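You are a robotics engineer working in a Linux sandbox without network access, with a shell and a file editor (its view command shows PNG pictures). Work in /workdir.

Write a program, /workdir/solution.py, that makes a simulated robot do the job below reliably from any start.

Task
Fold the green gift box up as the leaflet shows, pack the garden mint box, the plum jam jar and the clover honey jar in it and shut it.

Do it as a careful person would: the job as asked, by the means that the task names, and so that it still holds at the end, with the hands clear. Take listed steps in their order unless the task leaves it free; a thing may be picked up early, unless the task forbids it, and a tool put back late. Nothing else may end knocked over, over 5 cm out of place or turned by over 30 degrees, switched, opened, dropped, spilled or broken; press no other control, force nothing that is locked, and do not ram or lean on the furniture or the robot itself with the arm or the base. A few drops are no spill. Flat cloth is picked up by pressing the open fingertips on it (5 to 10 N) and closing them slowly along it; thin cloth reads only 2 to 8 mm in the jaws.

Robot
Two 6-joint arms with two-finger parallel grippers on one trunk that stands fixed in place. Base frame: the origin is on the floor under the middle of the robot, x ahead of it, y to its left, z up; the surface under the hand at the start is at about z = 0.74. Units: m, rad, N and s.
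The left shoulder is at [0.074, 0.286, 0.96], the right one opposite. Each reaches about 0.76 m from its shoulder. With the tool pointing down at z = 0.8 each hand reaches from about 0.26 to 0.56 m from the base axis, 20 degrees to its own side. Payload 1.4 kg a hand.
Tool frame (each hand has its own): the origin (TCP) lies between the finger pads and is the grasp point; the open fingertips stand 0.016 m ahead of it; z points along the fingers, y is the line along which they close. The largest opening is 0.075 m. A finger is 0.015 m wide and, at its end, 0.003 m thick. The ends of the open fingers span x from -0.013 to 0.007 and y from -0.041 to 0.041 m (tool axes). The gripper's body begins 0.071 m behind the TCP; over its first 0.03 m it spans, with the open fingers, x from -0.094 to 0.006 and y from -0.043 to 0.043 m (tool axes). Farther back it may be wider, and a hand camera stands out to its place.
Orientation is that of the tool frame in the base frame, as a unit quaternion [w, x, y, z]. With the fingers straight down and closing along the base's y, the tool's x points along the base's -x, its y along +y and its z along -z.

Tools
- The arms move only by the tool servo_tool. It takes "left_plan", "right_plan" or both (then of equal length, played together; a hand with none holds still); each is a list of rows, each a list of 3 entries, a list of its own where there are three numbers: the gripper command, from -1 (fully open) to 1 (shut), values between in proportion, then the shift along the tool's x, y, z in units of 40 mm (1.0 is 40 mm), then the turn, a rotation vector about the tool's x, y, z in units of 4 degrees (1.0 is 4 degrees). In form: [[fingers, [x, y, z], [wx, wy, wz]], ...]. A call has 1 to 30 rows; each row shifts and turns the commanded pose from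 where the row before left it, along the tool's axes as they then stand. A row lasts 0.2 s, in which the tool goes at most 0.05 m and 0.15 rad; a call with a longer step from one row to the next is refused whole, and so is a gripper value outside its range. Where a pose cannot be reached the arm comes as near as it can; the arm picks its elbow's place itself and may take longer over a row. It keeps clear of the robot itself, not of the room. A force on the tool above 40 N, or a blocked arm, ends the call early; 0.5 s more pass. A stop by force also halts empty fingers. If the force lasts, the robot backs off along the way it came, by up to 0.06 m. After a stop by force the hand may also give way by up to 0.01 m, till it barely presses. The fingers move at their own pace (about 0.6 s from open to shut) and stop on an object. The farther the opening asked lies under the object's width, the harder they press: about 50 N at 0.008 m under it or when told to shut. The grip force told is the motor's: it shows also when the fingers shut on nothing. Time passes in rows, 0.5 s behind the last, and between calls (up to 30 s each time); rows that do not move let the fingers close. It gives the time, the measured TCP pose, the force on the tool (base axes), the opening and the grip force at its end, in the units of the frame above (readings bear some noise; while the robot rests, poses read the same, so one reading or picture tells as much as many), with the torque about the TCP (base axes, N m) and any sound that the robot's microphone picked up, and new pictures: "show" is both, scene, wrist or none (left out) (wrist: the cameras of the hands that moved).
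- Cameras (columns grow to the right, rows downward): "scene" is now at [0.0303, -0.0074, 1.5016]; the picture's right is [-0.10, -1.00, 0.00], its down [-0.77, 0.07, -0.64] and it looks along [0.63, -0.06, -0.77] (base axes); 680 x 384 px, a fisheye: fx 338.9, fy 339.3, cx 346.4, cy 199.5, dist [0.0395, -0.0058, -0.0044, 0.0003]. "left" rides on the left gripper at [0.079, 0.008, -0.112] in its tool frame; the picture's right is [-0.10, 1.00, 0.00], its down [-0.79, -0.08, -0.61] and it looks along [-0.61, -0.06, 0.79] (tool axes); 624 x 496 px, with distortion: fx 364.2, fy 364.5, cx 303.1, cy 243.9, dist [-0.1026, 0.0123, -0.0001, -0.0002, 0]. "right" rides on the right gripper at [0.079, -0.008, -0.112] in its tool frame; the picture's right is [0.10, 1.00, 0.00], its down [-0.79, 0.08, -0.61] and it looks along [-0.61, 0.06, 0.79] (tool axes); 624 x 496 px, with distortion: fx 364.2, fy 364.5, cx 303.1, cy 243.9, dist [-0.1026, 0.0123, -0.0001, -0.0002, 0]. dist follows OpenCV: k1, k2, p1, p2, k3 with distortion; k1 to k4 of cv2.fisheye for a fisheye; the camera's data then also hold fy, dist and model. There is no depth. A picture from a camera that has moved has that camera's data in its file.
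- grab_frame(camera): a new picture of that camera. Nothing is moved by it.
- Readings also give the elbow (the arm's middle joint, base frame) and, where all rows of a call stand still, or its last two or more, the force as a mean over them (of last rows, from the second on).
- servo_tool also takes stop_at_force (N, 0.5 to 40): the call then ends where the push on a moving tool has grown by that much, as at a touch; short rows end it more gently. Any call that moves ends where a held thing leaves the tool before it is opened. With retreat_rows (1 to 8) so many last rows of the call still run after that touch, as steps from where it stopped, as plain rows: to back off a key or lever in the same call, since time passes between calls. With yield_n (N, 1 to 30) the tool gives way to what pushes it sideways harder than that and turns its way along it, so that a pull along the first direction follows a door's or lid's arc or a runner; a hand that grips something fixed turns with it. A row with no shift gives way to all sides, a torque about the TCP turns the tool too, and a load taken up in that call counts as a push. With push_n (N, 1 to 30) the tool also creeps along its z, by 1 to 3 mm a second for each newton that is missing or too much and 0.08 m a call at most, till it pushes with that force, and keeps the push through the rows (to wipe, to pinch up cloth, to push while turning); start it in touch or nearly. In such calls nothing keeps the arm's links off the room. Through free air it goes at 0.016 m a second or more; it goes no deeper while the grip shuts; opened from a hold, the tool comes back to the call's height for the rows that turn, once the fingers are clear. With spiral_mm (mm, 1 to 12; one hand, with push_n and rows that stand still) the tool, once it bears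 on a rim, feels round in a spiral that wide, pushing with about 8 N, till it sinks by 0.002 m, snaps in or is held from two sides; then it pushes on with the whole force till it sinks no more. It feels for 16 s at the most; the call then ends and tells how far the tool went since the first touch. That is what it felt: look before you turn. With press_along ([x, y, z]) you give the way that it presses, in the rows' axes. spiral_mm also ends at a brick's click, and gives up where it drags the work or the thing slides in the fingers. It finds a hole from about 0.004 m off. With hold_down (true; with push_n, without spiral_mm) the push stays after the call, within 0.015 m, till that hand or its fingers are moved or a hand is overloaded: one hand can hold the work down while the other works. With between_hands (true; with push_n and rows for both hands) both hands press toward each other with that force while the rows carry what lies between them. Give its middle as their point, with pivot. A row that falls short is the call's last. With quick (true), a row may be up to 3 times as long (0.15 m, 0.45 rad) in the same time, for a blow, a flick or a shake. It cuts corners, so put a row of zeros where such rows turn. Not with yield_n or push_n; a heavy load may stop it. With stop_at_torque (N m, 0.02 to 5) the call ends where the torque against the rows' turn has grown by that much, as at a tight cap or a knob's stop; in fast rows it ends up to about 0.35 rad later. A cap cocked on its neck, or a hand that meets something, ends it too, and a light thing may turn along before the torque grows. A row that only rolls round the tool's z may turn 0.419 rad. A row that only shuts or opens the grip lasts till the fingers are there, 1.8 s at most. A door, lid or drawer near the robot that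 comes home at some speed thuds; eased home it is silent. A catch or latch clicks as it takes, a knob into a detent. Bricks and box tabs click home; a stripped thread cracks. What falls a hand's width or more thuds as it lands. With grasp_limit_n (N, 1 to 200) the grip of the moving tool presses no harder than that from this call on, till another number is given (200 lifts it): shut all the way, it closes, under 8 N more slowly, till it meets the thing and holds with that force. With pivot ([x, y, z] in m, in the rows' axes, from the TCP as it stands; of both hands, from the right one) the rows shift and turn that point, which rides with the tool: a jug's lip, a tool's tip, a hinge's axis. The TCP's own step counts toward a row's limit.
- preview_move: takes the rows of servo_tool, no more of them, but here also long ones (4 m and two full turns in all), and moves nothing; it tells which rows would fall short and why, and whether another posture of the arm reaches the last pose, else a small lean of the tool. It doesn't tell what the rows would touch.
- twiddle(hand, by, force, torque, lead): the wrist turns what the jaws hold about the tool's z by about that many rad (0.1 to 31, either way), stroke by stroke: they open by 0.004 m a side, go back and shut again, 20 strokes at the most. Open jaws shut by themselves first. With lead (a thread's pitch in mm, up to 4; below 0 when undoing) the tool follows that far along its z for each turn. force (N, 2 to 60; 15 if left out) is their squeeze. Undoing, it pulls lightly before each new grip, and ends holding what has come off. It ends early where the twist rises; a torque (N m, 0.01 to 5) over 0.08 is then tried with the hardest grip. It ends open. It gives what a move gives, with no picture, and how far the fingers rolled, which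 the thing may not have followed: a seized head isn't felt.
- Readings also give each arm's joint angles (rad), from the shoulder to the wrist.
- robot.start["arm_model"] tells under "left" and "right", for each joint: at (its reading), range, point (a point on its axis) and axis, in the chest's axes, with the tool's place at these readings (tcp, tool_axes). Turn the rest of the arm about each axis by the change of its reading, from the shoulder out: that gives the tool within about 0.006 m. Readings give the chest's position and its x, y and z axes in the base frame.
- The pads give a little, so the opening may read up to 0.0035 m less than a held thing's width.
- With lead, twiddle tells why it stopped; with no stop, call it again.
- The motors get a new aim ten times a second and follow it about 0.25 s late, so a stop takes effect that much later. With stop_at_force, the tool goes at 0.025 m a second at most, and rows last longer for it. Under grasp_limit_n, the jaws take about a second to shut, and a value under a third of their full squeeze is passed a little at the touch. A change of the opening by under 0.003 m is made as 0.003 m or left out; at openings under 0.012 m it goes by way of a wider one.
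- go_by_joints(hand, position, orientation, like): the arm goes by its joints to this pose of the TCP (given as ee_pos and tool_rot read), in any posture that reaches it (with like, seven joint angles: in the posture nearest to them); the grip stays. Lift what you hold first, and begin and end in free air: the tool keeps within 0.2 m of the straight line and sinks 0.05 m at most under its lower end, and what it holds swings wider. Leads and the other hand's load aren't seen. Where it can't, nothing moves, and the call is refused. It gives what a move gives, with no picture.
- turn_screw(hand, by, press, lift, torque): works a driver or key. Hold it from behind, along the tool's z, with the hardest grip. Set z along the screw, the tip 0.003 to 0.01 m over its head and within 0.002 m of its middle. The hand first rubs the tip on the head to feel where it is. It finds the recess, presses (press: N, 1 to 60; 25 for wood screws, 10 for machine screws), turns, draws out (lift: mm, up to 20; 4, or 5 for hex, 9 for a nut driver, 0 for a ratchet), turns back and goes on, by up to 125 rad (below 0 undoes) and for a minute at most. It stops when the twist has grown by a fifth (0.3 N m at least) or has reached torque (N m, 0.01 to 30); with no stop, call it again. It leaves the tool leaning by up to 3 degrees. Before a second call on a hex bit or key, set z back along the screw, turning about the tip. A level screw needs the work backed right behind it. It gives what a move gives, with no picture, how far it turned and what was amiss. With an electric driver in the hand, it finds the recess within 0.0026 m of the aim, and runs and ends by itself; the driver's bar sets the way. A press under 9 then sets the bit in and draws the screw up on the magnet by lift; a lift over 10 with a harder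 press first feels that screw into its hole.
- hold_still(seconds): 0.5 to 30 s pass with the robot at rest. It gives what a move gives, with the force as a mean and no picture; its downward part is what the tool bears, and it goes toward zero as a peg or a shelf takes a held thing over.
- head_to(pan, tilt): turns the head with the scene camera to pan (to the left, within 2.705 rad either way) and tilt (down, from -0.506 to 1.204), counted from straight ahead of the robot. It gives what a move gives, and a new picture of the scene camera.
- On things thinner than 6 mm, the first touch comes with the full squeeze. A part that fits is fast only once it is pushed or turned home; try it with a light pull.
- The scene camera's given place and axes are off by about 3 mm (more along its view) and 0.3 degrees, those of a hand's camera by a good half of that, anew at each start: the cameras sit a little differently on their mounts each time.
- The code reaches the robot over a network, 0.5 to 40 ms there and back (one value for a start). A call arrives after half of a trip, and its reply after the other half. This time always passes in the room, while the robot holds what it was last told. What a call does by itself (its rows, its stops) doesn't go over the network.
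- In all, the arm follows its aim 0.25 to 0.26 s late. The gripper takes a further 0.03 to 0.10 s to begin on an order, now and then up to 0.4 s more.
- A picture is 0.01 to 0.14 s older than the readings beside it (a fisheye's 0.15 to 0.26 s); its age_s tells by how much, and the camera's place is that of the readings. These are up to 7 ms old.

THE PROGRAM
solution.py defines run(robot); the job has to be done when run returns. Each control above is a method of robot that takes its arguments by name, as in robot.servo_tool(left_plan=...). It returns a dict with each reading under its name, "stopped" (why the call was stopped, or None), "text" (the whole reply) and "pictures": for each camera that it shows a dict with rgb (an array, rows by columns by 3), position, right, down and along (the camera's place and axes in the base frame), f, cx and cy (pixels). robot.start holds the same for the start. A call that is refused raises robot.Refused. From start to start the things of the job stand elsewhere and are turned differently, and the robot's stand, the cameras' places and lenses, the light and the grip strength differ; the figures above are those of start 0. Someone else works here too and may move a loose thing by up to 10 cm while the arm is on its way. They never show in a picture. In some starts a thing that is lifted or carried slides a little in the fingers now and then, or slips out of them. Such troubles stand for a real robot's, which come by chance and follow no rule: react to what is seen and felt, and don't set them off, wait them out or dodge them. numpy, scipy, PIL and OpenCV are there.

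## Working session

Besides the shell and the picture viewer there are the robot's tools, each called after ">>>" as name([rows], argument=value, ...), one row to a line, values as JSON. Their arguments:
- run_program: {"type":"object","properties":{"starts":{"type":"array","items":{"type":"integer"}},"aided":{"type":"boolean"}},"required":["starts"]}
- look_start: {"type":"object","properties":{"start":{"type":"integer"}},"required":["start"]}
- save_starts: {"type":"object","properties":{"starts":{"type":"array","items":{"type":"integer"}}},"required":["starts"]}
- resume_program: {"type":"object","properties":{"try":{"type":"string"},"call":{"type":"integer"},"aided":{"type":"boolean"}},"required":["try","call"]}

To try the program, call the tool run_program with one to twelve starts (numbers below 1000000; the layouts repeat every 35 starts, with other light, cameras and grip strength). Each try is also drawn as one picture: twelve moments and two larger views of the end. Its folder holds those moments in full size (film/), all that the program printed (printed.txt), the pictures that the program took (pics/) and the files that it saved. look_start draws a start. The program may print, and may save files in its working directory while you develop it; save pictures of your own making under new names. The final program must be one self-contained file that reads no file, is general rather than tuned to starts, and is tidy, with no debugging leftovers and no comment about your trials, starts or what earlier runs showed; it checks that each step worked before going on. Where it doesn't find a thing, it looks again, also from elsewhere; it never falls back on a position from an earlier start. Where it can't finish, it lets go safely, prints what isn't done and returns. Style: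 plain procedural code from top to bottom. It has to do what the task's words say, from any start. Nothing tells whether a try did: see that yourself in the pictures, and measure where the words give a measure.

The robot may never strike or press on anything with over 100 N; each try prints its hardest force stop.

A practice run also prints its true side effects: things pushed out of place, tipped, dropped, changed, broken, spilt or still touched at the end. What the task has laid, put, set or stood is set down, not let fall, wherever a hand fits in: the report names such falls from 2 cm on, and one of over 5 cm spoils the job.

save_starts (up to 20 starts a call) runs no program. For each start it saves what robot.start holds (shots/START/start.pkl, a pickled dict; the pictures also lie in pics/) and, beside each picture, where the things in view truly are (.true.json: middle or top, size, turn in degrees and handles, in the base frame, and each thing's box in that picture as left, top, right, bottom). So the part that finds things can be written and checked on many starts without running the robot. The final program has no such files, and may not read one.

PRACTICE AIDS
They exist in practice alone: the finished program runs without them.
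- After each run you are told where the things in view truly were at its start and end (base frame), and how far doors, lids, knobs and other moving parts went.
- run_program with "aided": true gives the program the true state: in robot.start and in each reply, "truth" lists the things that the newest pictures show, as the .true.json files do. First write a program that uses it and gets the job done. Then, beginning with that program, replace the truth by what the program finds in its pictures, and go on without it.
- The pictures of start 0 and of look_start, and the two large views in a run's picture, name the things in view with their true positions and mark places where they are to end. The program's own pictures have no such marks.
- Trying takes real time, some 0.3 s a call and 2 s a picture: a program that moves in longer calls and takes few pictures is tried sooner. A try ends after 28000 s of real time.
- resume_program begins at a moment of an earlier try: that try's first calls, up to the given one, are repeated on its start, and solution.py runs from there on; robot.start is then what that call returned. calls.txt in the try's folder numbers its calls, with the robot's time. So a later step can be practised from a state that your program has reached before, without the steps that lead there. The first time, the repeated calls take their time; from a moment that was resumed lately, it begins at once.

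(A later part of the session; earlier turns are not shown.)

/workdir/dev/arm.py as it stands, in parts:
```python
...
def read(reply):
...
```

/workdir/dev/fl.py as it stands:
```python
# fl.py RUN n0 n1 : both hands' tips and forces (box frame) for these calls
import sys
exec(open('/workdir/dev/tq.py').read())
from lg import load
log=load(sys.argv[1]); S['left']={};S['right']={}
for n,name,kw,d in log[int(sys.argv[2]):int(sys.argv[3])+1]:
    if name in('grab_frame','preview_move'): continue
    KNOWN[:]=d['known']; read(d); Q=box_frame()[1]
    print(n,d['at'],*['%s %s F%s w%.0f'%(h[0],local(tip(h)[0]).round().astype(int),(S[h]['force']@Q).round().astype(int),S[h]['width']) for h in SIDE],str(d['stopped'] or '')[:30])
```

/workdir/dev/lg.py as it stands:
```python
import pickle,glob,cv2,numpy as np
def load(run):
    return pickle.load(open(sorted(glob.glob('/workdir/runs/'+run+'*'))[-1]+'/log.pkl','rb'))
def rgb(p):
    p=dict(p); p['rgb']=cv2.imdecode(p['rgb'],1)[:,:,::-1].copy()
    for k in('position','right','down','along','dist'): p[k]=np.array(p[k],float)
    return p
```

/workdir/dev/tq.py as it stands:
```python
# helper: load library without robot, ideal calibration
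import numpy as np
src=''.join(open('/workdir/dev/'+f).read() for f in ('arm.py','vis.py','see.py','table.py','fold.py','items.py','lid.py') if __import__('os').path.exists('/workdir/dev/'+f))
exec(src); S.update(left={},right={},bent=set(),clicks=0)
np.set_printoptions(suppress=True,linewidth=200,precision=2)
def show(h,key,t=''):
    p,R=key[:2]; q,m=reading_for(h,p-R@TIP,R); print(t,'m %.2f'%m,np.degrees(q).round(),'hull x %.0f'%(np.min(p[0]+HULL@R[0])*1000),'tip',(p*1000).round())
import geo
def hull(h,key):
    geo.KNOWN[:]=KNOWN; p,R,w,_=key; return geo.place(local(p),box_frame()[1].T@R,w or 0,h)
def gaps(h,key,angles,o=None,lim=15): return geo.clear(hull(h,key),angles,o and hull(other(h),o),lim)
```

View /workdir/runs/077_start11/film.png

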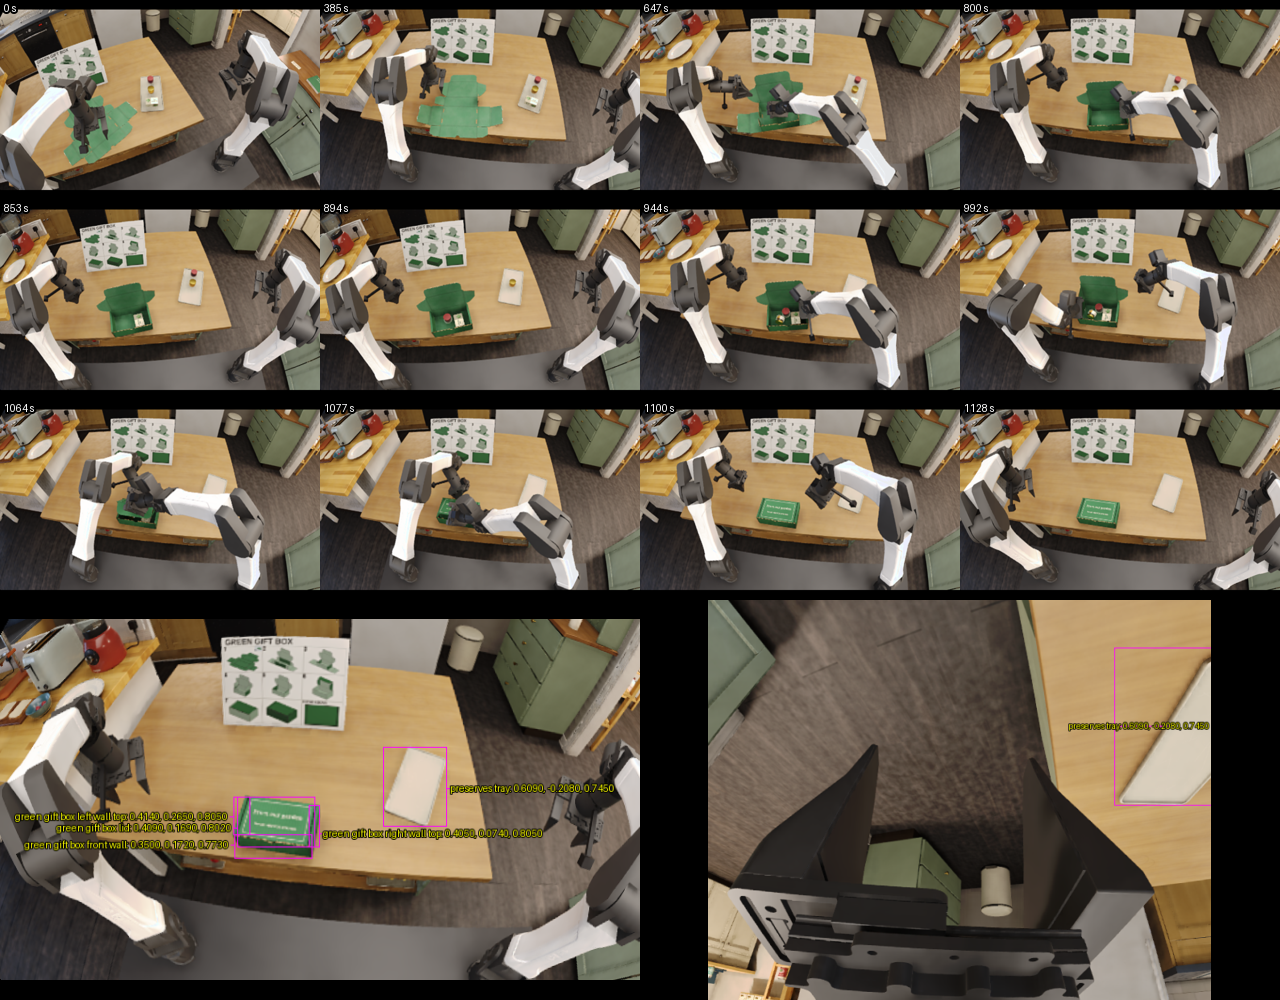

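```bash
cd /workdir/dev; ./pr 077_start5 '#(309|31[0-9]|32[0-9]|33[01]) ' | cut -c1-110; python3 fl.py 077_start5 447 455; ./pr 077_start22 '#(31[89]|32[0-6]|35[2-8]) ' | cut -c1-110; ./pr 077_start11 | grep -B1 -A9 'MARK ears' | cut -c1-110;  grep -vE '^   m |^    |\^\^' ../runs/077_start1/out.txt | tail -24 | head -20| cut -c1-80
```

```text
== 077_start5
 m #310 pinch:17 l [-33 -96.2 14.2] err [2 -5 -2] F [-0 0 1] w 75.0 0.1
 m #311 pinch:18 settled l [-34.9 -92.5 15.1] err [0 -1 -1] F [0 -2 0] w 75.0 0.1
 m #313 pinch:19 l [-40.4 -101 2.1] err [-5 -10 -3] F [-4 -3 29] w 74.8 0.0
 m #315 pinch:21 l [-39.9 -99.1 4.5] err [-5 -6 -1] F [-2 -2 22] w 59.6 10.6
 m #317 pinch:24 l [-40.9 -71.9 6.8] err [-6 8 -22] F [1 -0 9] w 0.0 0.1
 m #318 pinch:25 l [-40.2 -74.3 6.9] err [-5 14 -15] F [1 3 9] w 0.0 0.1
 m #319 pinch:26 l [-39.3 -103.9 26] err [-4 -10 1] F [-0 1 6] w 74.0 0.1
 m #321 pinch:27 l [-35.6 -100.5 84.2] err [-1 1 0] F [0 -0 -3] w 74.4 0.1
L #323 pinch:13 359 155 -86 err -3 3 0 222/4,106/0 F 3(3) | F=3 rbe=87 ri=21 lbe=87 li=26 lw=20
 m #325 pinch:17 l [-36.3 -94.4 14.8] err [-1 -3 -1] F [-0 0 1] w 74.4 0.0
 m #327 pinch:18 settled l [-34.5 -90.5 15.7] err [0 1 -0] F [0 -1 1] w 74.4 0.0
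 m #329 pinch:19 l [-41.6 -99.5 2.4] err [-7 -8 -2] F [-6 -1 32] w 74.2 0.1
! #331 pinch:21 STOP stopped in row 2 (left hand): the force on the tool passed its limit at 44 N (the reading
449 raise_front:10 l [ 14 -85  25] F[-1  0  1] w75 r [85 22 -5] F[ 4 -3 27] w0 
451 raise_front:11 l [ 19 -80  29] F[ 0  0 -1] w75 r [85 22 -5] F[ 3 -4 28] w0 
452 brace:3 l [ 19 -80  28] F[ 0  0 -2] w75 r [84 20 -6] F[ 2 -1 28] w0 
453 raise_front:13 l [ 15 -39  60] F[ 1 -2 -4] w61 r [83 20 -6] F[ 3 -1 26] w0 
455 raise_front:14 l [ 16 -13  34] F[-5 -4  9] w24 r [77 29  7] F[ 4 -2 10] w0 stopped in row 7 (left hand): 
== 077_start22
 m #318 pinch:17 l [-35.8 -96.1 13.5] err [-1 -5 -2] F [0 0 2] w 75.1 0.1
 m #320 pinch:18 settled l [-35.2 -91.8 16.6] err [-0 -0 1] F [-0 2 -1] w 75.1 0.0
 m #322 pinch:19 l [-41.2 -100.6 3.6] err [-6 -9 -1] F [-4 -4 31] w 74.8 0.0
 m #324 pinch:21 l [-41.1 -97.5 5.9] err [-6 -5 1] F [-3 -1 22] w 56.7 9.1
! #326 pinch:24 STOP stopped in row 5 (left hand): the force on the tool passed its limit at 40 N (the reading
 m #353 pinch:17 l [-36.6 -97.5 13.3] err [-2 -6 -2] F [-0 0 1] w 74.8 0.0
 m #354 pinch:18 settled l [-35.8 -92.2 14.8] err [-1 -1 -1] F [1 -2 1] w 74.8 0.0
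 m #356 pinch:19 l [-41 -101.5 3.9] err [-6 -10 -1] F [-5 -4 36] w 74.5 0.0
! #358 pinch:21 STOP stopped in row 2 (left hand): the force on the tool passed its limit at 51 N (the reading
L #328 fold_back_ear:19 403 179 -85 err -4 2 0 206/1,78/2 lbe 88(86) | li=26 lbe=86 ri=25 lw=21 rbe=87
MARK ears 329
L #332 pinch:13 403 177 -85 err -4 -0 0 204/0,53/0 F -0(-0) | li=26 lbe=86 ri=25 lw=21 rbe=87
L #346 pinch:13 400 176 -85 err -3 0 1 192/0,64/0 F 21(23) | F=23 li=26 lbe=86 ri=25 lw=21 rbe=87
L #359 pinch:13 397 177 -85 err -3 1 -0 183/0,70/0 F 34(34) | F=34 li=25 lbe=86 ri=25 lw=21 rbe=87
L #364 hold_base:3 397 179 -86 err -3 3 -1 186/0,110/5 | F=34 li=25 lbe=86 ri=25 lw=21 rbe=87
L #372 raise_front:9 398 175 -85 err -2 -1 -0 122/0,53/1 | F=34 li=25 lbe=86 ri=25 lw=21 rbe=87
L #384 raise_front:19 406 180 -89 err -1 0 -0 210/4,86/0 F 90(91) lfe -22(-25) rfe -26(-27) | F=91 lfe=-25 rfe
MARK front 387
L #390 grip_front:4 406 181 -89 err -1 1 -0 265/5,100/10 | F=91 lfe=-25 rfe=-27 li=25 lbe=86 ri=25 lw=21 rbe=8
L #394 carry:3 411 182 -90 err 0 2 -1 264/4 | F=90 lfe=-25 rfe=-27 li=25 lbe=86 ri=25 lw=21 rbe=87
tray scene (array([ 0.303, -0.3  ,  0.751]), np.float64(157.0)) [[0.302, -0.298,
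L #58 drag_blank:6 317 129 -52 err 0 -1 0 190/0  | 
L #65 drag_blank:24 317 128 -52 err 0 -2 0 161/0,93/0,64/29  | 
L #81 drag_blank:6 298 160 -59 err 0 -1 0 187/0  | 
L #88 drag_blank:24 298 159 -59 err 0 -2 0 139/0,89/0,70/35  | 
L #107 drag_blank:6 294 168 -61 err 1 -1 0 186/0  | 
L #114 drag_blank:24 294 168 -61 err 1 -1 0 129/0,82/0,62/37  | 
L #138 drag_blank:6 294 169 -61 err -0 -1 0 187/0  | 
L #145 drag_blank:24 294 168 -61 err 0 -2 -0 129/0,82/0,66/37  | 
L #163 drag_blank:6 290 177 -63 err 1 -0 0 187/0  | 
L #170 drag_blank:24 290 175 -63 err 1 -2 -0 127/0,80/0,61/32  | 
L #189 drag_blank:6 292 176 -63 err -0 -1 0 186/0  | 
L #196 drag_blank:24 292 175 -63 err 0 -2 0 131/0,80/0,63/35  | 
L #214 drag_blank:6 292 176 -63 err -0 -1 0 186/0  | 
L #221 drag_blank:24 292 175 -63 err 0 -2 0 130/0,82/0,69/34  | 
L #239 drag_blank:6 292 177 -63 err 0 -1 0 187/0  | 
L #246 drag_blank:24 293 176 -63 err 1 -2 -0 129/0,81/0,63/37  | 
L #264 drag_blank:6 293 176 -63 err 0 -1 0 187/0  | 
L #271 drag_blank:24 294 175 -63 err 1 -2 0 117/0,84/1,74/33  | 
Traceback (most recent call last):
```

```bash
cd /workdir/dev; cat > pin.py <<'E'
import sys,re,glob
for pat in sys.argv[1:]:
  for run in sorted(glob.glob('/workdir/runs/'+pat+'*')):
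    L=open(run+'/out.txt').read().split('\n'); out=[]; cur=None
    for l in L:
        l=re.sub(r'\[ +','[',re.sub(r' +',' ',l)).replace('. ',' ').replace('.]',']').replace(' ]',']')
        m=re.match(r'L #\d+ pinch:\d+ .* (\w+) (-?\d+)\((-?\d+)\) \|',l)
        if m: out.append('\n  %s'%m[1] if m[1]!=cur else ''); cur=m[1]; out.append(' <%s>'%m[3]); continue
        m=re.match(r' m #\d+ pinch:(\d+) l .* err \[(.*)\] F \[(\S+) (\S+) (\S+)\] w (\S+)',l)
        if m and int(m[1]) in range(19,25): out.append(' %s:%s%s'%(m[1],m[5],'(%s)'%m[2].replace(' ',',') if m[1] in('19',) else '/w%.0f'%float(m[6])))
        if 'STOP' in l and 'pinch' in l: out.append(' STOP')
    print(run[14:],''.join(out))
E
python3 pin.py 076_start5 076_start42 075_start26 077_start11 077_start22 077_start5
```

```text
076_start5 
  ri <0> 19:19(-2,-4,-2) 21:15/w64 24:22/w60 <26>
  F <0> 19:32(-5,-12,-2) 21:21/w58 24:9/w0 <0> 19:28(-5,-11,-2) 21:19/w58 24:15/w57 <18>
  li <-0> 19:20(-0,1,1) 21:16/w62 24:15/w55 <27>
  lw <0> 19:22(-1,-8,-2) 21:17/w57 24:19/w49 <24>
  rbe <0> 19:19(1,-2,-3) 21:14/w59 24:20/w51 <29> 19:19(-1,-3,-2) 21:15/w45 24:20/w26 <64>
  lbe <0> 19:22(-0,-6,-1) 21:17/w59 24:15/w51 <26> 19:22(-1,-5,-1) 21:17/w52 24:16/w42 <53>
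076_start42 
  ri <-0> 19:21(-1,-3,-2) 21:14/w62 24:21/w57 <27>
  F <0> 19:22(-2,-10,-1) 21:15/w56 24:15/w56 <20>
  li <-0> 19:18(-0,-3,-1) 21:14/w62 24:14/w57 <26>
  lw <0> 19:21(-1,-7,-5) 21:17/w55 24:18/w45 <24>
  rbe <0> 19:20(-3,-5,-4) 21:14/w57 24:19/w51 <28> 19:19(-1,-3,-3) 21:14/w43 24:21/w17 <68>
  lbe <0> 19:19(-2,-7,-3) 21:13/w55 24:16/w50 <27> 19:19(-0,-7,-3) 21:14/w45 24:17/w14 <66>
075_start26 
  ri <0> 19:19(-0,-2,-1) 21:14/w62 24:21/w57 <19>
  F <0> 19:30(-3,-9,-2) 21:16/w62 24:15/w58 <21>
  li <0> 19:18(2,-2,-0) 21:15/w61 24:16/w56 <27>
  lw <0> 19:22(2,-6,-2) 21:18/w58 24:20/w50 <20>
  rbe <0> 19:19(-1,-6,-2) 21:13/w54 24:20/w50 <23> 19:19(-1,-5,-2) 21:14/w48 24:21/w44 <44>
  lbe <0> 19:24(1,-6,-2) 21:18/w60 24:12/w0 <7> 19:20(1,-4,-1) 21:16/w56 24:17/w50 <33>
077_start11 
  ri <-0> 19:20(-3,-4,-6) 21:13/w66 24:19/w57 <25>
  li <-0> 19:17(-1,-3,-3) 21:13/w59 24:15/w55 <26>
  lw <0> 19:20(-3,-9,-7) 21:16/w53 24:19/w49 <21>
  rbe <0> 19:19(-2,-7,-7) 21:14/w62 24:14/w0 <7> 19:20(-3,-8,-8) 21:14/w63 24:19/w47 <32>
  lbe <0> 19:19(-2,-7,-6) 21:14/w56 24:16/w48 <26> 19:18(-2,-9,-5) 21:13/w47 24:16/w43 <52>
  F <-0> 19:25(-7,-11,-4) 21:16/w59 24:14/w59 <23> 19:26(-4,-10,-3) 21:14/w56 24:15/w54 <34>
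077_start22 
  ri <0> 19:19(-2,1,1) 21:14/w59 24:21/w56 <27>
  li <0> 19:21(-1,-0,2) 21:15/w61 24:19/w50 <27>
  lw <0> 19:24(-1,-12,-1) 21:18/w53 24:22/w50 <24>
  rbe <0> 19:21(-2,-5,-0) 21:15/w49 24:21/w49 <28> 19:22(-3,-2,-1) 21:15/w44 24:24/w10 <72>
  lbe <0> 19:23(-1,-4,1) 21:16/w55 24:18/w49 <28> 19:22(-2,-6,0) 21:15/w50 24:18/w13 <68>
  F <0> 19:31(-6,-9,-1) 21:22/w57 STOP <0> 19:36(-6,-10,-1) STOP <0> 19:34(-6,-10,-1) STOP
077_start5 
  ri <-0> 19:22(-0,-2,-1) 21:14/w64 24:21/w57 <21>
  li <-0> 19:21(-0,-2,0) 21:16/w62 24:16/w56 <27>
  lw <0> 19:23(-1,-6,-3) 21:17/w56 24:18/w50 <20>
  rbe <0> 19:20(-2,-5,-2) 21:16/w60 24:20/w50 <24> 19:20(-2,-7,-3) 21:14/w48 24:20/w43 <45>
  lbe <0> 19:21(-1,-4,-1) 21:17/w58 24:17/w50 <21> 19:21(-1,-1,-1) 21:16/w53 24:15/w46 <42>
  F <-0> 19:29(-5,-10,-3) 21:22/w60 24:9/w0 <3> 19:32(-7,-8,-2) STOP <4> 19:36(-7,-9,-3) 21:23/w60 24:16/w59 <24> 19:34(-8,-8,-2) STOP <24> 19:30(-8,-8,-2) 21:25/w58 24:15/w53 <38>
```

```bash
cd /workdir/dev; python3 - <<'E'
from lg import load
import numpy as np
log=load('077_start5')
for n in (454,455):
    print(n,log[n][1],[ (round(np.linalg.norm(r[1])*40),round(np.linalg.norm(r[2])*4)) for r in log[n][2]['left_plan']], np.round(log[n][3]['left_joint angles'],2), log[n][3].get('stopped'))
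E
grep -E '#(6[5-9]|7[0-9]|8[0-1]|9[0-9]|10[0-6]) ' ../runs/077_start1/out.txt | sed -E 's/  */ /g; s/\[ /[/g' | cut -c1-110; grep -E '^(cal|table)' ../runs/077_start1/out.txt; python3 dr.py 077_start1 63 64 65
```

```text
L #65 drag_blank:24 317 128 -52 err 0 -2 0 161/0,93/0,64/29 | 
 m #67 drag_blank:26 l [-124.2 178.1 17.8] err [-4. -2. 0.] F [-0. 0. 0.] w 0.0 34.8
 m #67 drag_blank:26 r [119. -41. 16.6] err [-0. -1. -0.] F [-0. 0. 2.] w 0.0 34.5
 m #69 drag_blank:27 l [-127.9 171.9 4.7] err [-7. -8. -1.] F [-1. -1. 14.] w 0.0 35.2
 m #69 drag_blank:27 r [120.1 -43.9 3.8] err [1. -4. -1.] F [-1. 1. 12.] w 0.0 35.3
 m #71 drag_blank:29 l [-127.1 173.2 6.2] err [-6. -7. 1.] F [-2. -3. 10.] w 0.0 35.3
 m #71 drag_blank:29 bear 2 l [-127.1 173.2 6.2] err [-6. -7. 1.] F [-2. -3. 10.] w 0.0 35.3
 m #72 drag_blank:29 r [120.5 -43.7 4.2] err [1. -4. -0.] F [-1. -1. 8.] w 0.0 35.1
 m #72 drag_blank:29 bear 3 r [120.5 -43.7 4.2] err [1. -4. -0.] F [-1. -1. 8.] w 0.0 35.1
 m #74 drag_blank:30 l [20.4 275. 11.1] err [16. 8. 6.] F [-2. -2. 0.] w 0.0 35.6
 m #74 drag_blank:30 r [49.1 -59.3 5. ] err [-14. -6. 0.] F [2. -3. 3.] w 0.0 35.1
 m #76 drag_blank:31 l [8.1 266.3 95.8] err [3. -1. 0.] F [0. -1. -0.] w 0.0 35.3
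 m #76 drag_blank:31 r [61.9 -55.1 96.8] err [-1. -2. 2.] F [-0. -1. -1.] w 0.0 35.3
L #81 drag_blank:6 298 160 -59 err 0 -1 0 187/0 | 
 m #91 drag_blank:26 l [-122.7 176.4 16.4] err [-2. -4. -1.] F [0. -0. 1.] w 0.0 39.2
 m #91 drag_blank:26 r [122.7 -41.2 12.8] err [4. -2. -4.] F [1. 1. 2.] w 0.0 34.4
 m #94 drag_blank:27 l [-124.6 171. 4.8] err [-4. -9. -1.] F [-1. -3. 17.] w 0.0 39.3
 m #94 drag_blank:27 r [121.9 -43.3 3.6] err [3. -4. -1.] F [1. 1. 10.] w 0.0 34.8
 m #96 drag_blank:29 l [-123.4 172.6 6.9] err [-2. -8. 1.] F [-1. -4. 8.] w 0.0 39.4
 m #96 drag_blank:29 bear -1 l [-123.4 172.6 6.9] err [-2. -8. 1.] F [-1. -4. 8.] w 0.0 39.4
 m #98 drag_blank:29 r [120.7 -43.1 4.8] err [2. -4. 0.] F [0. -1. 7.] w 0.0 35.0
 m #98 drag_blank:29 bear 3 r [120.7 -43.1 4.8] err [2. -4. 0.] F [0. -1. 7.] w 0.0 35.0
 m #100 drag_blank:30 l [40.5 283.5 26.1] err [23. 13. 20.] F [-2. -2. 0.] w 0.0 39.3
 m #100 drag_blank:30 r [84.5 -56.7 5.2] err [-15. -12. 1.] F [2. -2. 1.] w 0.0 34.9
 m #102 drag_blank:31 l [20.5 271.6 96.6] err [3. 1. 1.] F [1. -0. -1.] w 0.0 39.1
 m #102 drag_blank:31 r [103.1 -46.2 93.9] err [4. -1. -1.] F [-0. 0. -2.] w 0.0 34.8
cal l [ 7. -2.  1.] [ 0.1 -0.5  1.1  0.4 -0.5 -0.6] scene [-0.6 -1.4 -4.6] [-0.01 -0.17  0.03]
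cal r [-2.  3.  1.] [ 0.  -0.6  1.1 -1.7  0.4 -4.9] scene [-0.3 -1.9 -4.9] [-0.02 -0.15 -0.02]
table [0.184 0.644]Traceback (most recent call last):
  File "<stdin>", line 5, in <module>
KeyError: 'left_joint angles'
Traceback (most recent call last):
  File "/workdir/dev/dr.py", line 35, in <module>
    sheet(ims,int(os.environ.get('N',3)))
    ~~~~~^^^^^^^^^^^^^^^^^^^^^^^^^^^^^^^^
  File "/workdir/dev/dr.py", line 25, in sheet
    cv2.imwrite('t.jpg',np.vstack([np.hstack(ims[i:i+n]) for i in range(0,len(ims),n)]),[1,90])
                        ~~~~~~~~~^^^^^^^^^^^^^^^^^^^^^^^^^^^^^^^^^^^^^^^^^^^^^^^^^^^^^^
ValueError: need at least one array to concatenate
```

View /workdir/dev/t.jpg

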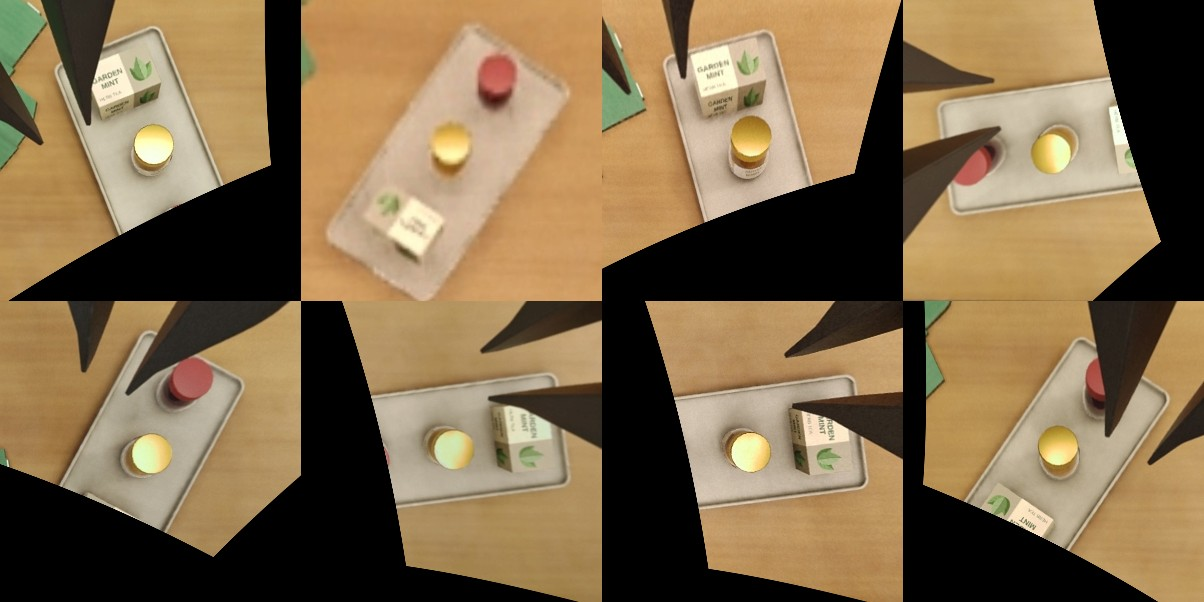

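```bash
cd /workdir/dev && wc -l *.py && cat arm.py && cat mk
```

```text
   266 arm.py
   234 arm0.py
    71 ba.py
   114 base.py
    82 blank0.py
    22 blank1.py
    23 cam.py
    85 chk.py
    13 cm.py
    89 dbg.py
    35 dr.py
    28 f2.py
    44 feas.py
     9 fl.py
   397 fold.py
    73 geo.py
   101 items.py
    25 kin.py
    26 lay.py
     7 lg.py
     9 lg2.py
   109 lid.py
   133 motion.py
    12 pin.py
   226 see.py
    20 sh.py
    14 st.py
     1 stages.py
    25 t1.py
    16 t2.py
    11 t3.py
    13 t4.py
    16 t5.py
    12 t6.py
     9 t7.py
    20 t8.py
     7 t9.py
   210 table.py
    18 tabs.py
    11 tq.py
    13 tv.py
    12 v1.py
    39 v2.py
    35 v3.py
    36 v4.py
    31 vis.py
    31 vis0.py
  2833 total
import re
import numpy as np
import cv2
from scipy.spatial.transform import Rotation

# ---------------------------------------------------------------- geometry

def turn(axis, degrees):
    return Rotation.from_rotvec(np.radians(degrees) * np.array(axis, float)).as_matrix()
def from_vector(v):
    return cv2.Rodrigues(np.asarray(v, float))[0]
def to_vector(R):
    return Rotation.from_matrix(R).as_rotvec()
def rx(a):
    return np.array([[1, 0, 0], [0, np.cos(a), -np.sin(a)], [0, np.sin(a), np.cos(a)]])
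def ry(a):
    return np.array([[np.cos(a), 0, np.sin(a)], [0, 1, 0], [-np.sin(a), 0, np.cos(a)]])
def rz(a):
    return np.array([[np.cos(a), -np.sin(a), 0], [np.sin(a), np.cos(a), 0], [0, 0, 1]])
def cos(degrees):
    return np.cos(np.radians(degrees))
def sin(degrees):
    return np.sin(np.radians(degrees))
def vec(*v):
    return np.array(v, float)

# ---------------------------------------------------------------- arms
SIDE = {'left': 1, 'right': -1}
Q_LOW = vec(-2.58, -1.535, 0.035, -1.535, -1.535, -2.059)
Q_HIGH = vec(2.58, 2.059, 3.054, 1.535, 1.535, 2.059)
STIFFNESS = vec(80, 80, 80, 20, 10, 10)
FLANGE = vec(0.044, 0, 0.1663)
TIP = vec(0, 0, 0.016)
HULL = np.array([(x, y * s, z) for x, y, z in ((7, 41, 0), (-94, 43, -76), (95, 18, -120), (95, 18, -150), (-74, 20, -215), (-14, 20, -215)) for s in (1, -1)]) / 1000
TABLE = 0.74
UP, NONE = vec(0, 0, 1), vec(0, 0, 0)
S = {}

def shoulder(h):
    return vec(0.06, 0.3 * SIDE[h], 0.96)
def frames(h, q):
    R = rz(q[0])
    points, axes = [shoulder(h)], [R[:, 2]]
    p = points[0] + R @ [0.02, 0, 0]
    for j, link in ((1, [0, 0, 0.264]), (2, [-0.06, 0, 0.245]), (3, [0, 0, 0.074])):
        points.append(p); axes.append(R[:, 1])
        R = R @ ry(q[j]); p = p + R @ link
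    points += [p, p]
    axes.append(R[:, 0]); R = R @ rx(q[4]); axes.append(R[:, 2])
    return np.array(points), np.array(axes), R @ rz(q[5])
def fk(h, q):
    points, _, R = frames(h, q)
    return points[5] + R @ FLANGE, R
def ik(h, p, R):
    w = p - R @ FLANGE - shoulder(h)
    q1 = np.arctan2(w[1], w[0])
    M = rz(-q1) @ R
    phi = np.arctan2(M[0, 2], M[2, 2]) % (2 * np.pi)
    r, z = np.hypot(w[0], w[1]) - 0.02 - 0.074 * np.sin(phi), w[2] - 0.074 * np.cos(phi)
    a, b = 0.264, np.hypot(0.06, 0.245)
    c = (r * r + z * z - a * a - b * b) / (2 * a * b)
    e = np.arccos(np.clip(c, -1, 1))
    q2 = np.arctan2(r, z) - np.arctan2(b * np.sin(e), a + b * np.cos(e))
    q3 = e + np.arctan2(0.06, 0.245)
    q = vec(q1, q2, q3, phi - q2 - q3, np.arcsin(np.clip(-M[1, 2], -1, 1)), np.arctan2(M[1, 0], M[1, 1]))
    return q, min(np.min(q - Q_LOW), np.min(Q_HIGH - q), (1 - c) * 3)
def gravity(h, q):
    P, A, R = frames(h, q)
    centres = np.array([(P[1] + P[2]) / 2, (P[2] + P[3]) / 2, (P[3] + P[5]) / 2, P[5], P[5] + R @ [0.005, 0, 0.09]])
    weights = vec(1.47, 0.98, 0.47, 0.4, 0.55) * 9.81
    torque = np.zeros(6)
    for j in range(1, 6):
        d = weights[j - 1:] @ (centres[j - 1:] - P[j])
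        torque[j] = d[0] * A[j, 1] - d[1] * A[j, 0]
    return torque
def joint_error(h, q):
    offset, sag, play = KNOWN[SLOT[h]][12:].reshape(3, 6)
    g = gravity(h, q)
    return offset + sag * g + play * np.tanh(g / 0.1)
def true_pose(h, q):
    shift, twist = KNOWN[SLOT[h]][6:12].reshape(2, 3)
    p, R = fk(h, q + joint_error(h, q))
    Q = from_vector(twist)
    return Q @ (p - shoulder(h)) + shoulder(h) + shift, Q @ R
def reading_for(h, p, R):
    shift, twist = KNOWN[SLOT[h]][6:12].reshape(2, 3)
    Q = from_vector(twist)
    q, margin = ik(h, Q.T @ (p - shoulder(h) - shift) + shoulder(h), Q.T @ R)
    q = q - joint_error(h, q)
    return q, min(margin + 0.03, np.min(q - Q_LOW), np.min(Q_HIGH - q))
def friction(h, q):
    g = gravity(h, q)[1]
    return vec(0.55, 0.6 + 0.18 * abs(g), 1.39, 0.43, 0.19, 0.16) / STIFFNESS, vec(0, -0.04 * g, -0.19, 0, 0, 0) / STIFFNESS
def read(reply):
    for h in SIDE:
        a, s = reply[h + '_joint angles'], -SIDE[h]
        S[h]['q'] = vec(s * a[0], a[1], a[3], a[4], s * (a[5] - np.pi / 2), s * a[6])
        S[h]['force'] = vec(*reply.get(h + '_mean force', reply[h + '_wrist_force']))
        S[h]['width'] = reply[h + '_width'] * 1000
        S[h]['grip'] = reply[h + '_gripper_force']
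    S['clicks'] += sum(line.count('click') for line in reply['text'].split('\n') if line.startswith('heard'))
    return reply
def check(condition, trouble):
    if not condition:
        raise RuntimeError(trouble)

# ---------------------------------------------------------------- poses in the box's frame (mm)
def box_frame():
    return vec(KNOWN[0], KNOWN[1], TABLE), rz(KNOWN[2])
def world(p):
    origin, Q = box_frame()
    return origin + np.asarray(p, float) @ Q.T / 1000
def local(p):
    origin, Q = box_frame()
    return (np.asarray(p) - origin) @ Q * 1000
def hand(camera, toward=0, lean=0):
    """fingers down, the camera toward one azimuth, then leaned over toward another"""
    return turn([-sin(toward), cos(toward), 0], lean) @ rz(np.radians(camera)) @ np.diag([1.0, -1, -1])
def pose(p, R, width=None, force=(0, 0, 0)):
    Q = box_frame()[1]
    return world(p), Q @ R, width, Q @ vec(*force)
def tip(h):
    p, R = true_pose(h, S[h]['q'])
    return p + R @ TIP, R
def target(h, p, R):
    q, margin = reading_for(h, p - R @ TIP, R)
    check(margin > -0.08, "a place is out of the %s arm's reach" % h)
    return np.clip(q, Q_LOW, Q_HIGH)
def easiest(h, choices):
    """of several lists of poses, the one that keeps the arm farthest from its limits and from the trunk"""
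    def ease(p, R, *_):
        return min(reading_for(h, p - R @ TIP, R)[1], 0.1 + 4 * (np.min(p[0] + HULL @ R[0]) - 0.195), 0.1 + 4 * (p[0] - 0.24), 0.16)
    return max(choices, key=lambda keys: min(ease(*key) for key in keys))

def as_plan(h, rows):
    poses = [fk(h, q) for q in [S[h]['command'], *(q for q, _ in rows)]]
    return [[float(np.clip(1 - width / 37.5, -1, 1)), (R.T @ (p2 - p) / 0.04).tolist(), (to_vector(R.T @ R2) / np.radians(4)).tolist()]
            for (p, R), (p2, R2), (_, width) in zip(poses, poses[1:], rows)]
def clear_of_trunk(h, rows):
    """shifts the rows that would meet the robot's own body a little outward"""
    for _ in range(6):
        poses = [fk(h, q) for q, _ in rows]
        if min(np.min(p[0] + HULL @ R[0]) for p, R in poses[:30]) > 0.235:
            break
        text = S['robot'].preview_move(**{h + '_plan': as_plan(h, rows[:30])})['text']
        if "robot's body" not in text:
            break
        short = [int(number) - 1 for number in re.search(r'short: rows? ([\d, ]+)', text).group(1).split(',')]
        shifted = [S[h]['command']] + [ik(h, p + [0.005 * (i in short), 0, 0], R)[0] for i, (p, R) in enumerate(poses)]
        rows = [row for a, b, (_, width) in zip(shifted, shifted[1:], rows) for row in steps(h, a, b, width)]
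    return rows
def send(plans, **options):
    """plays the rows (joint command and opening) of one hand or both"""
    plans = {h: clear_of_trunk(h, rows) for h, rows in plans.items()}
    n = max(len(rows) for rows in plans.values())
    plans = {h: rows + rows[-1:] * (n - len(rows)) for h, rows in plans.items()}
    last = {h: (S[h]['command'], S[h]['opening']) for h in SIDE}
    call = {h + '_plan': as_plan(h, rows[:30]) for h, rows in plans.items()}
    for h, rows in plans.items():
        S[h]['command'], S[h]['opening'] = rows[:30][-1]
    reply = read(S['robot'].servo_tool(**call, **options))
    if reply['stopped'] or 'out of reach' in reply['text']:
        for h in SIDE:
            S[h]['command'] = S[h]['q']
        check('left the tool' in str(reply['stopped']), 'a move was cut short')
        done = min(n - 1, int(re.search(r'row (\d+)', reply['stopped']).group(1)))
        rest = {h: plans[h][done:] if h in plans else [last[h]] for h in SIDE}
        send({h: steps(h, S[h]['q'], *rest[h][0]) + rest[h][1:] for h in SIDE})
    elif n > 30:
        send({h: rows[30:] for h, rows in plans.items()}, **options)
def steps(h, q0, q1, width, pace=1):
    """rows that take the command from q0 to q1, none longer than a row may be"""
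    n = 1
    while True:
        qs = [q0 + (q1 - q0) * i / n for i in range(n + 1)]
        ps = [fk(h, q) for q in qs]
        over = max(max(np.linalg.norm(a[0] - b[0]) / 0.047, np.linalg.norm(to_vector(a[1].T @ b[1])) / 0.143) for a, b in zip(ps, ps[1:])) / pace
        if over <= 1:
            return [(q, width) for q in qs[1:]]
        n = int(np.ceil(n * over))
def command_for(h, point, force):
    """the joint command that holds the present target against friction and gives this push"""
    arm = S[h]
    P, A, R = frames(h, arm['target'])
    point = point + R @ arm.get('contact', np.zeros(3))
    dead, bias = friction(h, arm['target'])
    lead = arm['way'] * dead + bias + arm['trim']
    return np.clip(arm['target'] + lead + np.cross(A, point - P) @ force / STIFFNESS, Q_LOW, Q_HIGH)
def row_counts(h, keys, speed):
    counts = []
    for a, b in zip([S[h]['aim'], *keys], keys):
        turned = np.linalg.norm(to_vector(a[1].T @ b[1]))
        counts.append(int(np.ceil(max(1, np.linalg.norm(b[0] - a[0]) * 5000 / speed, turned / min(0.11, speed / 800), np.linalg.norm(b[3] - a[3]) / 5))))
    return counts
def plan(h, keys, counts, speed):
    arm = S[h]
    p0, R0, w0, F0 = arm['aim']
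    command, at, rows = arm['command'], arm['q'].copy(), []
    for (p, R, w, F), n in zip(keys, counts):
        w = w0 if w is None else w
        v = to_vector(R0.T @ R)
        for t in np.arange(1, n + 1) / n:
            point, force = p0 + (p - p0) * t, F0 + (F - F0) * t
            q = target(h, point, R0 @ from_vector(v * t))
            if force.any():
                arm['way'], at = np.tanh((q - arm['target']) / 0.004), q
                arm['trim'] = arm['trim'] * 0.8
            else:
                moves = np.abs(q - at) > 0.002
                way = np.where(moves, np.sign(q - at), arm['way'])
                arm['trim'] = np.where(way == arm['way'], arm['trim'] * 0.9, 0)
                arm['way'], at = way, np.where(moves, q, at)
            arm['target'] = q
            new = command_for(h, point, force)
            rows += steps(h, command, new, w if w == 0 else w0 + (w - w0) * t, 1 if speed > 30 else 0.3)
            command = new
        p0, R0, w0, F0 = p, R, w, F
    arm['aim'] = p0, R0, w0, F0
    return rows
def move(h, keys, speed=120, rest=1, **options):
    rows = plan(h, keys, row_counts(h, keys, speed), speed)
    send({h: rows + rows[-1:] * rest}, **options)
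def move_both(left, right, speed=120, rest=1, **options):
    """both hands move, and pass their poses together"""
    counts = np.maximum(row_counts('left', left, speed), row_counts('right', right, speed))
    plans = {'left': plan('left', left, counts, speed), 'right': plan('right', right, counts, speed)}
    send({h: rows + rows[-1:] * rest for h, rows in plans.items()}, **options)
def travel(h, key):
    arm = S[h]
    p, R, w, F = key
    w = arm['opening'] if w is None else w
    q = target(h, p, R)
    arm.update(aim=(p, R, w, F), target=q, way=np.sign(q - arm['q']), trim=np.zeros(6))
    rows = steps(h, arm['command'], command_for(h, p, F), w)
    send({h: rows + rows[-1:]})
def settle(h, within=1.5, tries=3):
    arm = S[h]
    for _ in range(tries):
        if np.linalg.norm(tip(h)[0] - arm['aim'][0]) * 1000 < within or np.linalg.norm(arm['force']) > 20:
            return
        error = arm['target'] - arm['q']
        way = np.where(np.abs(error) > 0.0015, np.sign(error), arm['way'])
        arm['trim'] = np.clip(np.where(way * arm['way'] > 0, arm['trim'] + error, 0), -0.06, 0.06)
        arm['way'] = way
        rows = steps(h, arm['command'], command_for(h, arm['aim'][0], arm['aim'][3]), arm['opening'])
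        send({h: rows + rows[-1:]})
def bear(h, newtons):
    """a hand that is in touch presses down till its reading shows that force; gives the push that it took"""
    p, R, w, F = S[h]['aim']
    for _ in range(4):
        missing = newtons - S[h]['force'][2]
        if abs(missing) < 2.5:
            break
        F = F - [0, 0, np.clip(missing, -12, 14)]
        move(h, [(p, R, w, F)], speed=30, rest=2)
    return -F[2]
def wait(seconds):
    read(S['robot'].hold_still(seconds=seconds))
def begin(robot):
    S.update(robot=robot, left={}, right={}, bent=set(), clicks=0)
    read(robot.start)
    for h in SIDE:
        picture, (w, *xyz) = robot.start['pictures'][h], robot.start[h + '_tool_rot']
        R = Rotation.from_quat([*xyz, w]).as_matrix()
        S[h]['eye'] = R.T @ (picture['position'] - vec(*robot.start[h + '_ee_pos'])), R.T @ np.c_[picture['right'], picture['down'], picture['along']]
        S[h].update(command=S[h]['q'], target=S[h]['q'], opening=75, way=np.zeros(6), trim=np.zeros(6), aim=(*tip(h), 75, np.zeros(3)))
#!/usr/bin/env python3
# mk LASTSTAGE [MARK RUN...]
import sys,os,glob,pickle,re
os.chdir('/workdir/dev')
src=''.join(open(f).read() for f in ['arm.py','vis.py','see.py','table.py','fold.py','items.py','lid.py','dbg.py','stages.py'] if os.path.exists(f))
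src+='\nLAST=%r\n'%sys.argv[1]
if len(sys.argv)>2:
    R={}
    for pat in sys.argv[3:]:
      for run in sorted(glob.glob('/workdir/runs/'+pat+'*')):
        m=re.findall(r'MARK %s (\d+)'%sys.argv[2],open(run+'/out.txt').read())
        if not m: continue
        n=int(m[-1])+int(open(run+'/calls.txt').read().strip().split('\n')[-1].split()[0])-pickle.load(open(run+'/log.pkl','rb'))[-1][0]
        R[sys.argv[2],run]=pickle.load(open(run+'/marks.pkl','rb'))[sys.argv[2]]
        print('resume',os.path.basename(run),n)
    src+='\nRESUME=%r\n'%R
open('/workdir/solution.py','w').write(src); compile(src,'s','exec')
```

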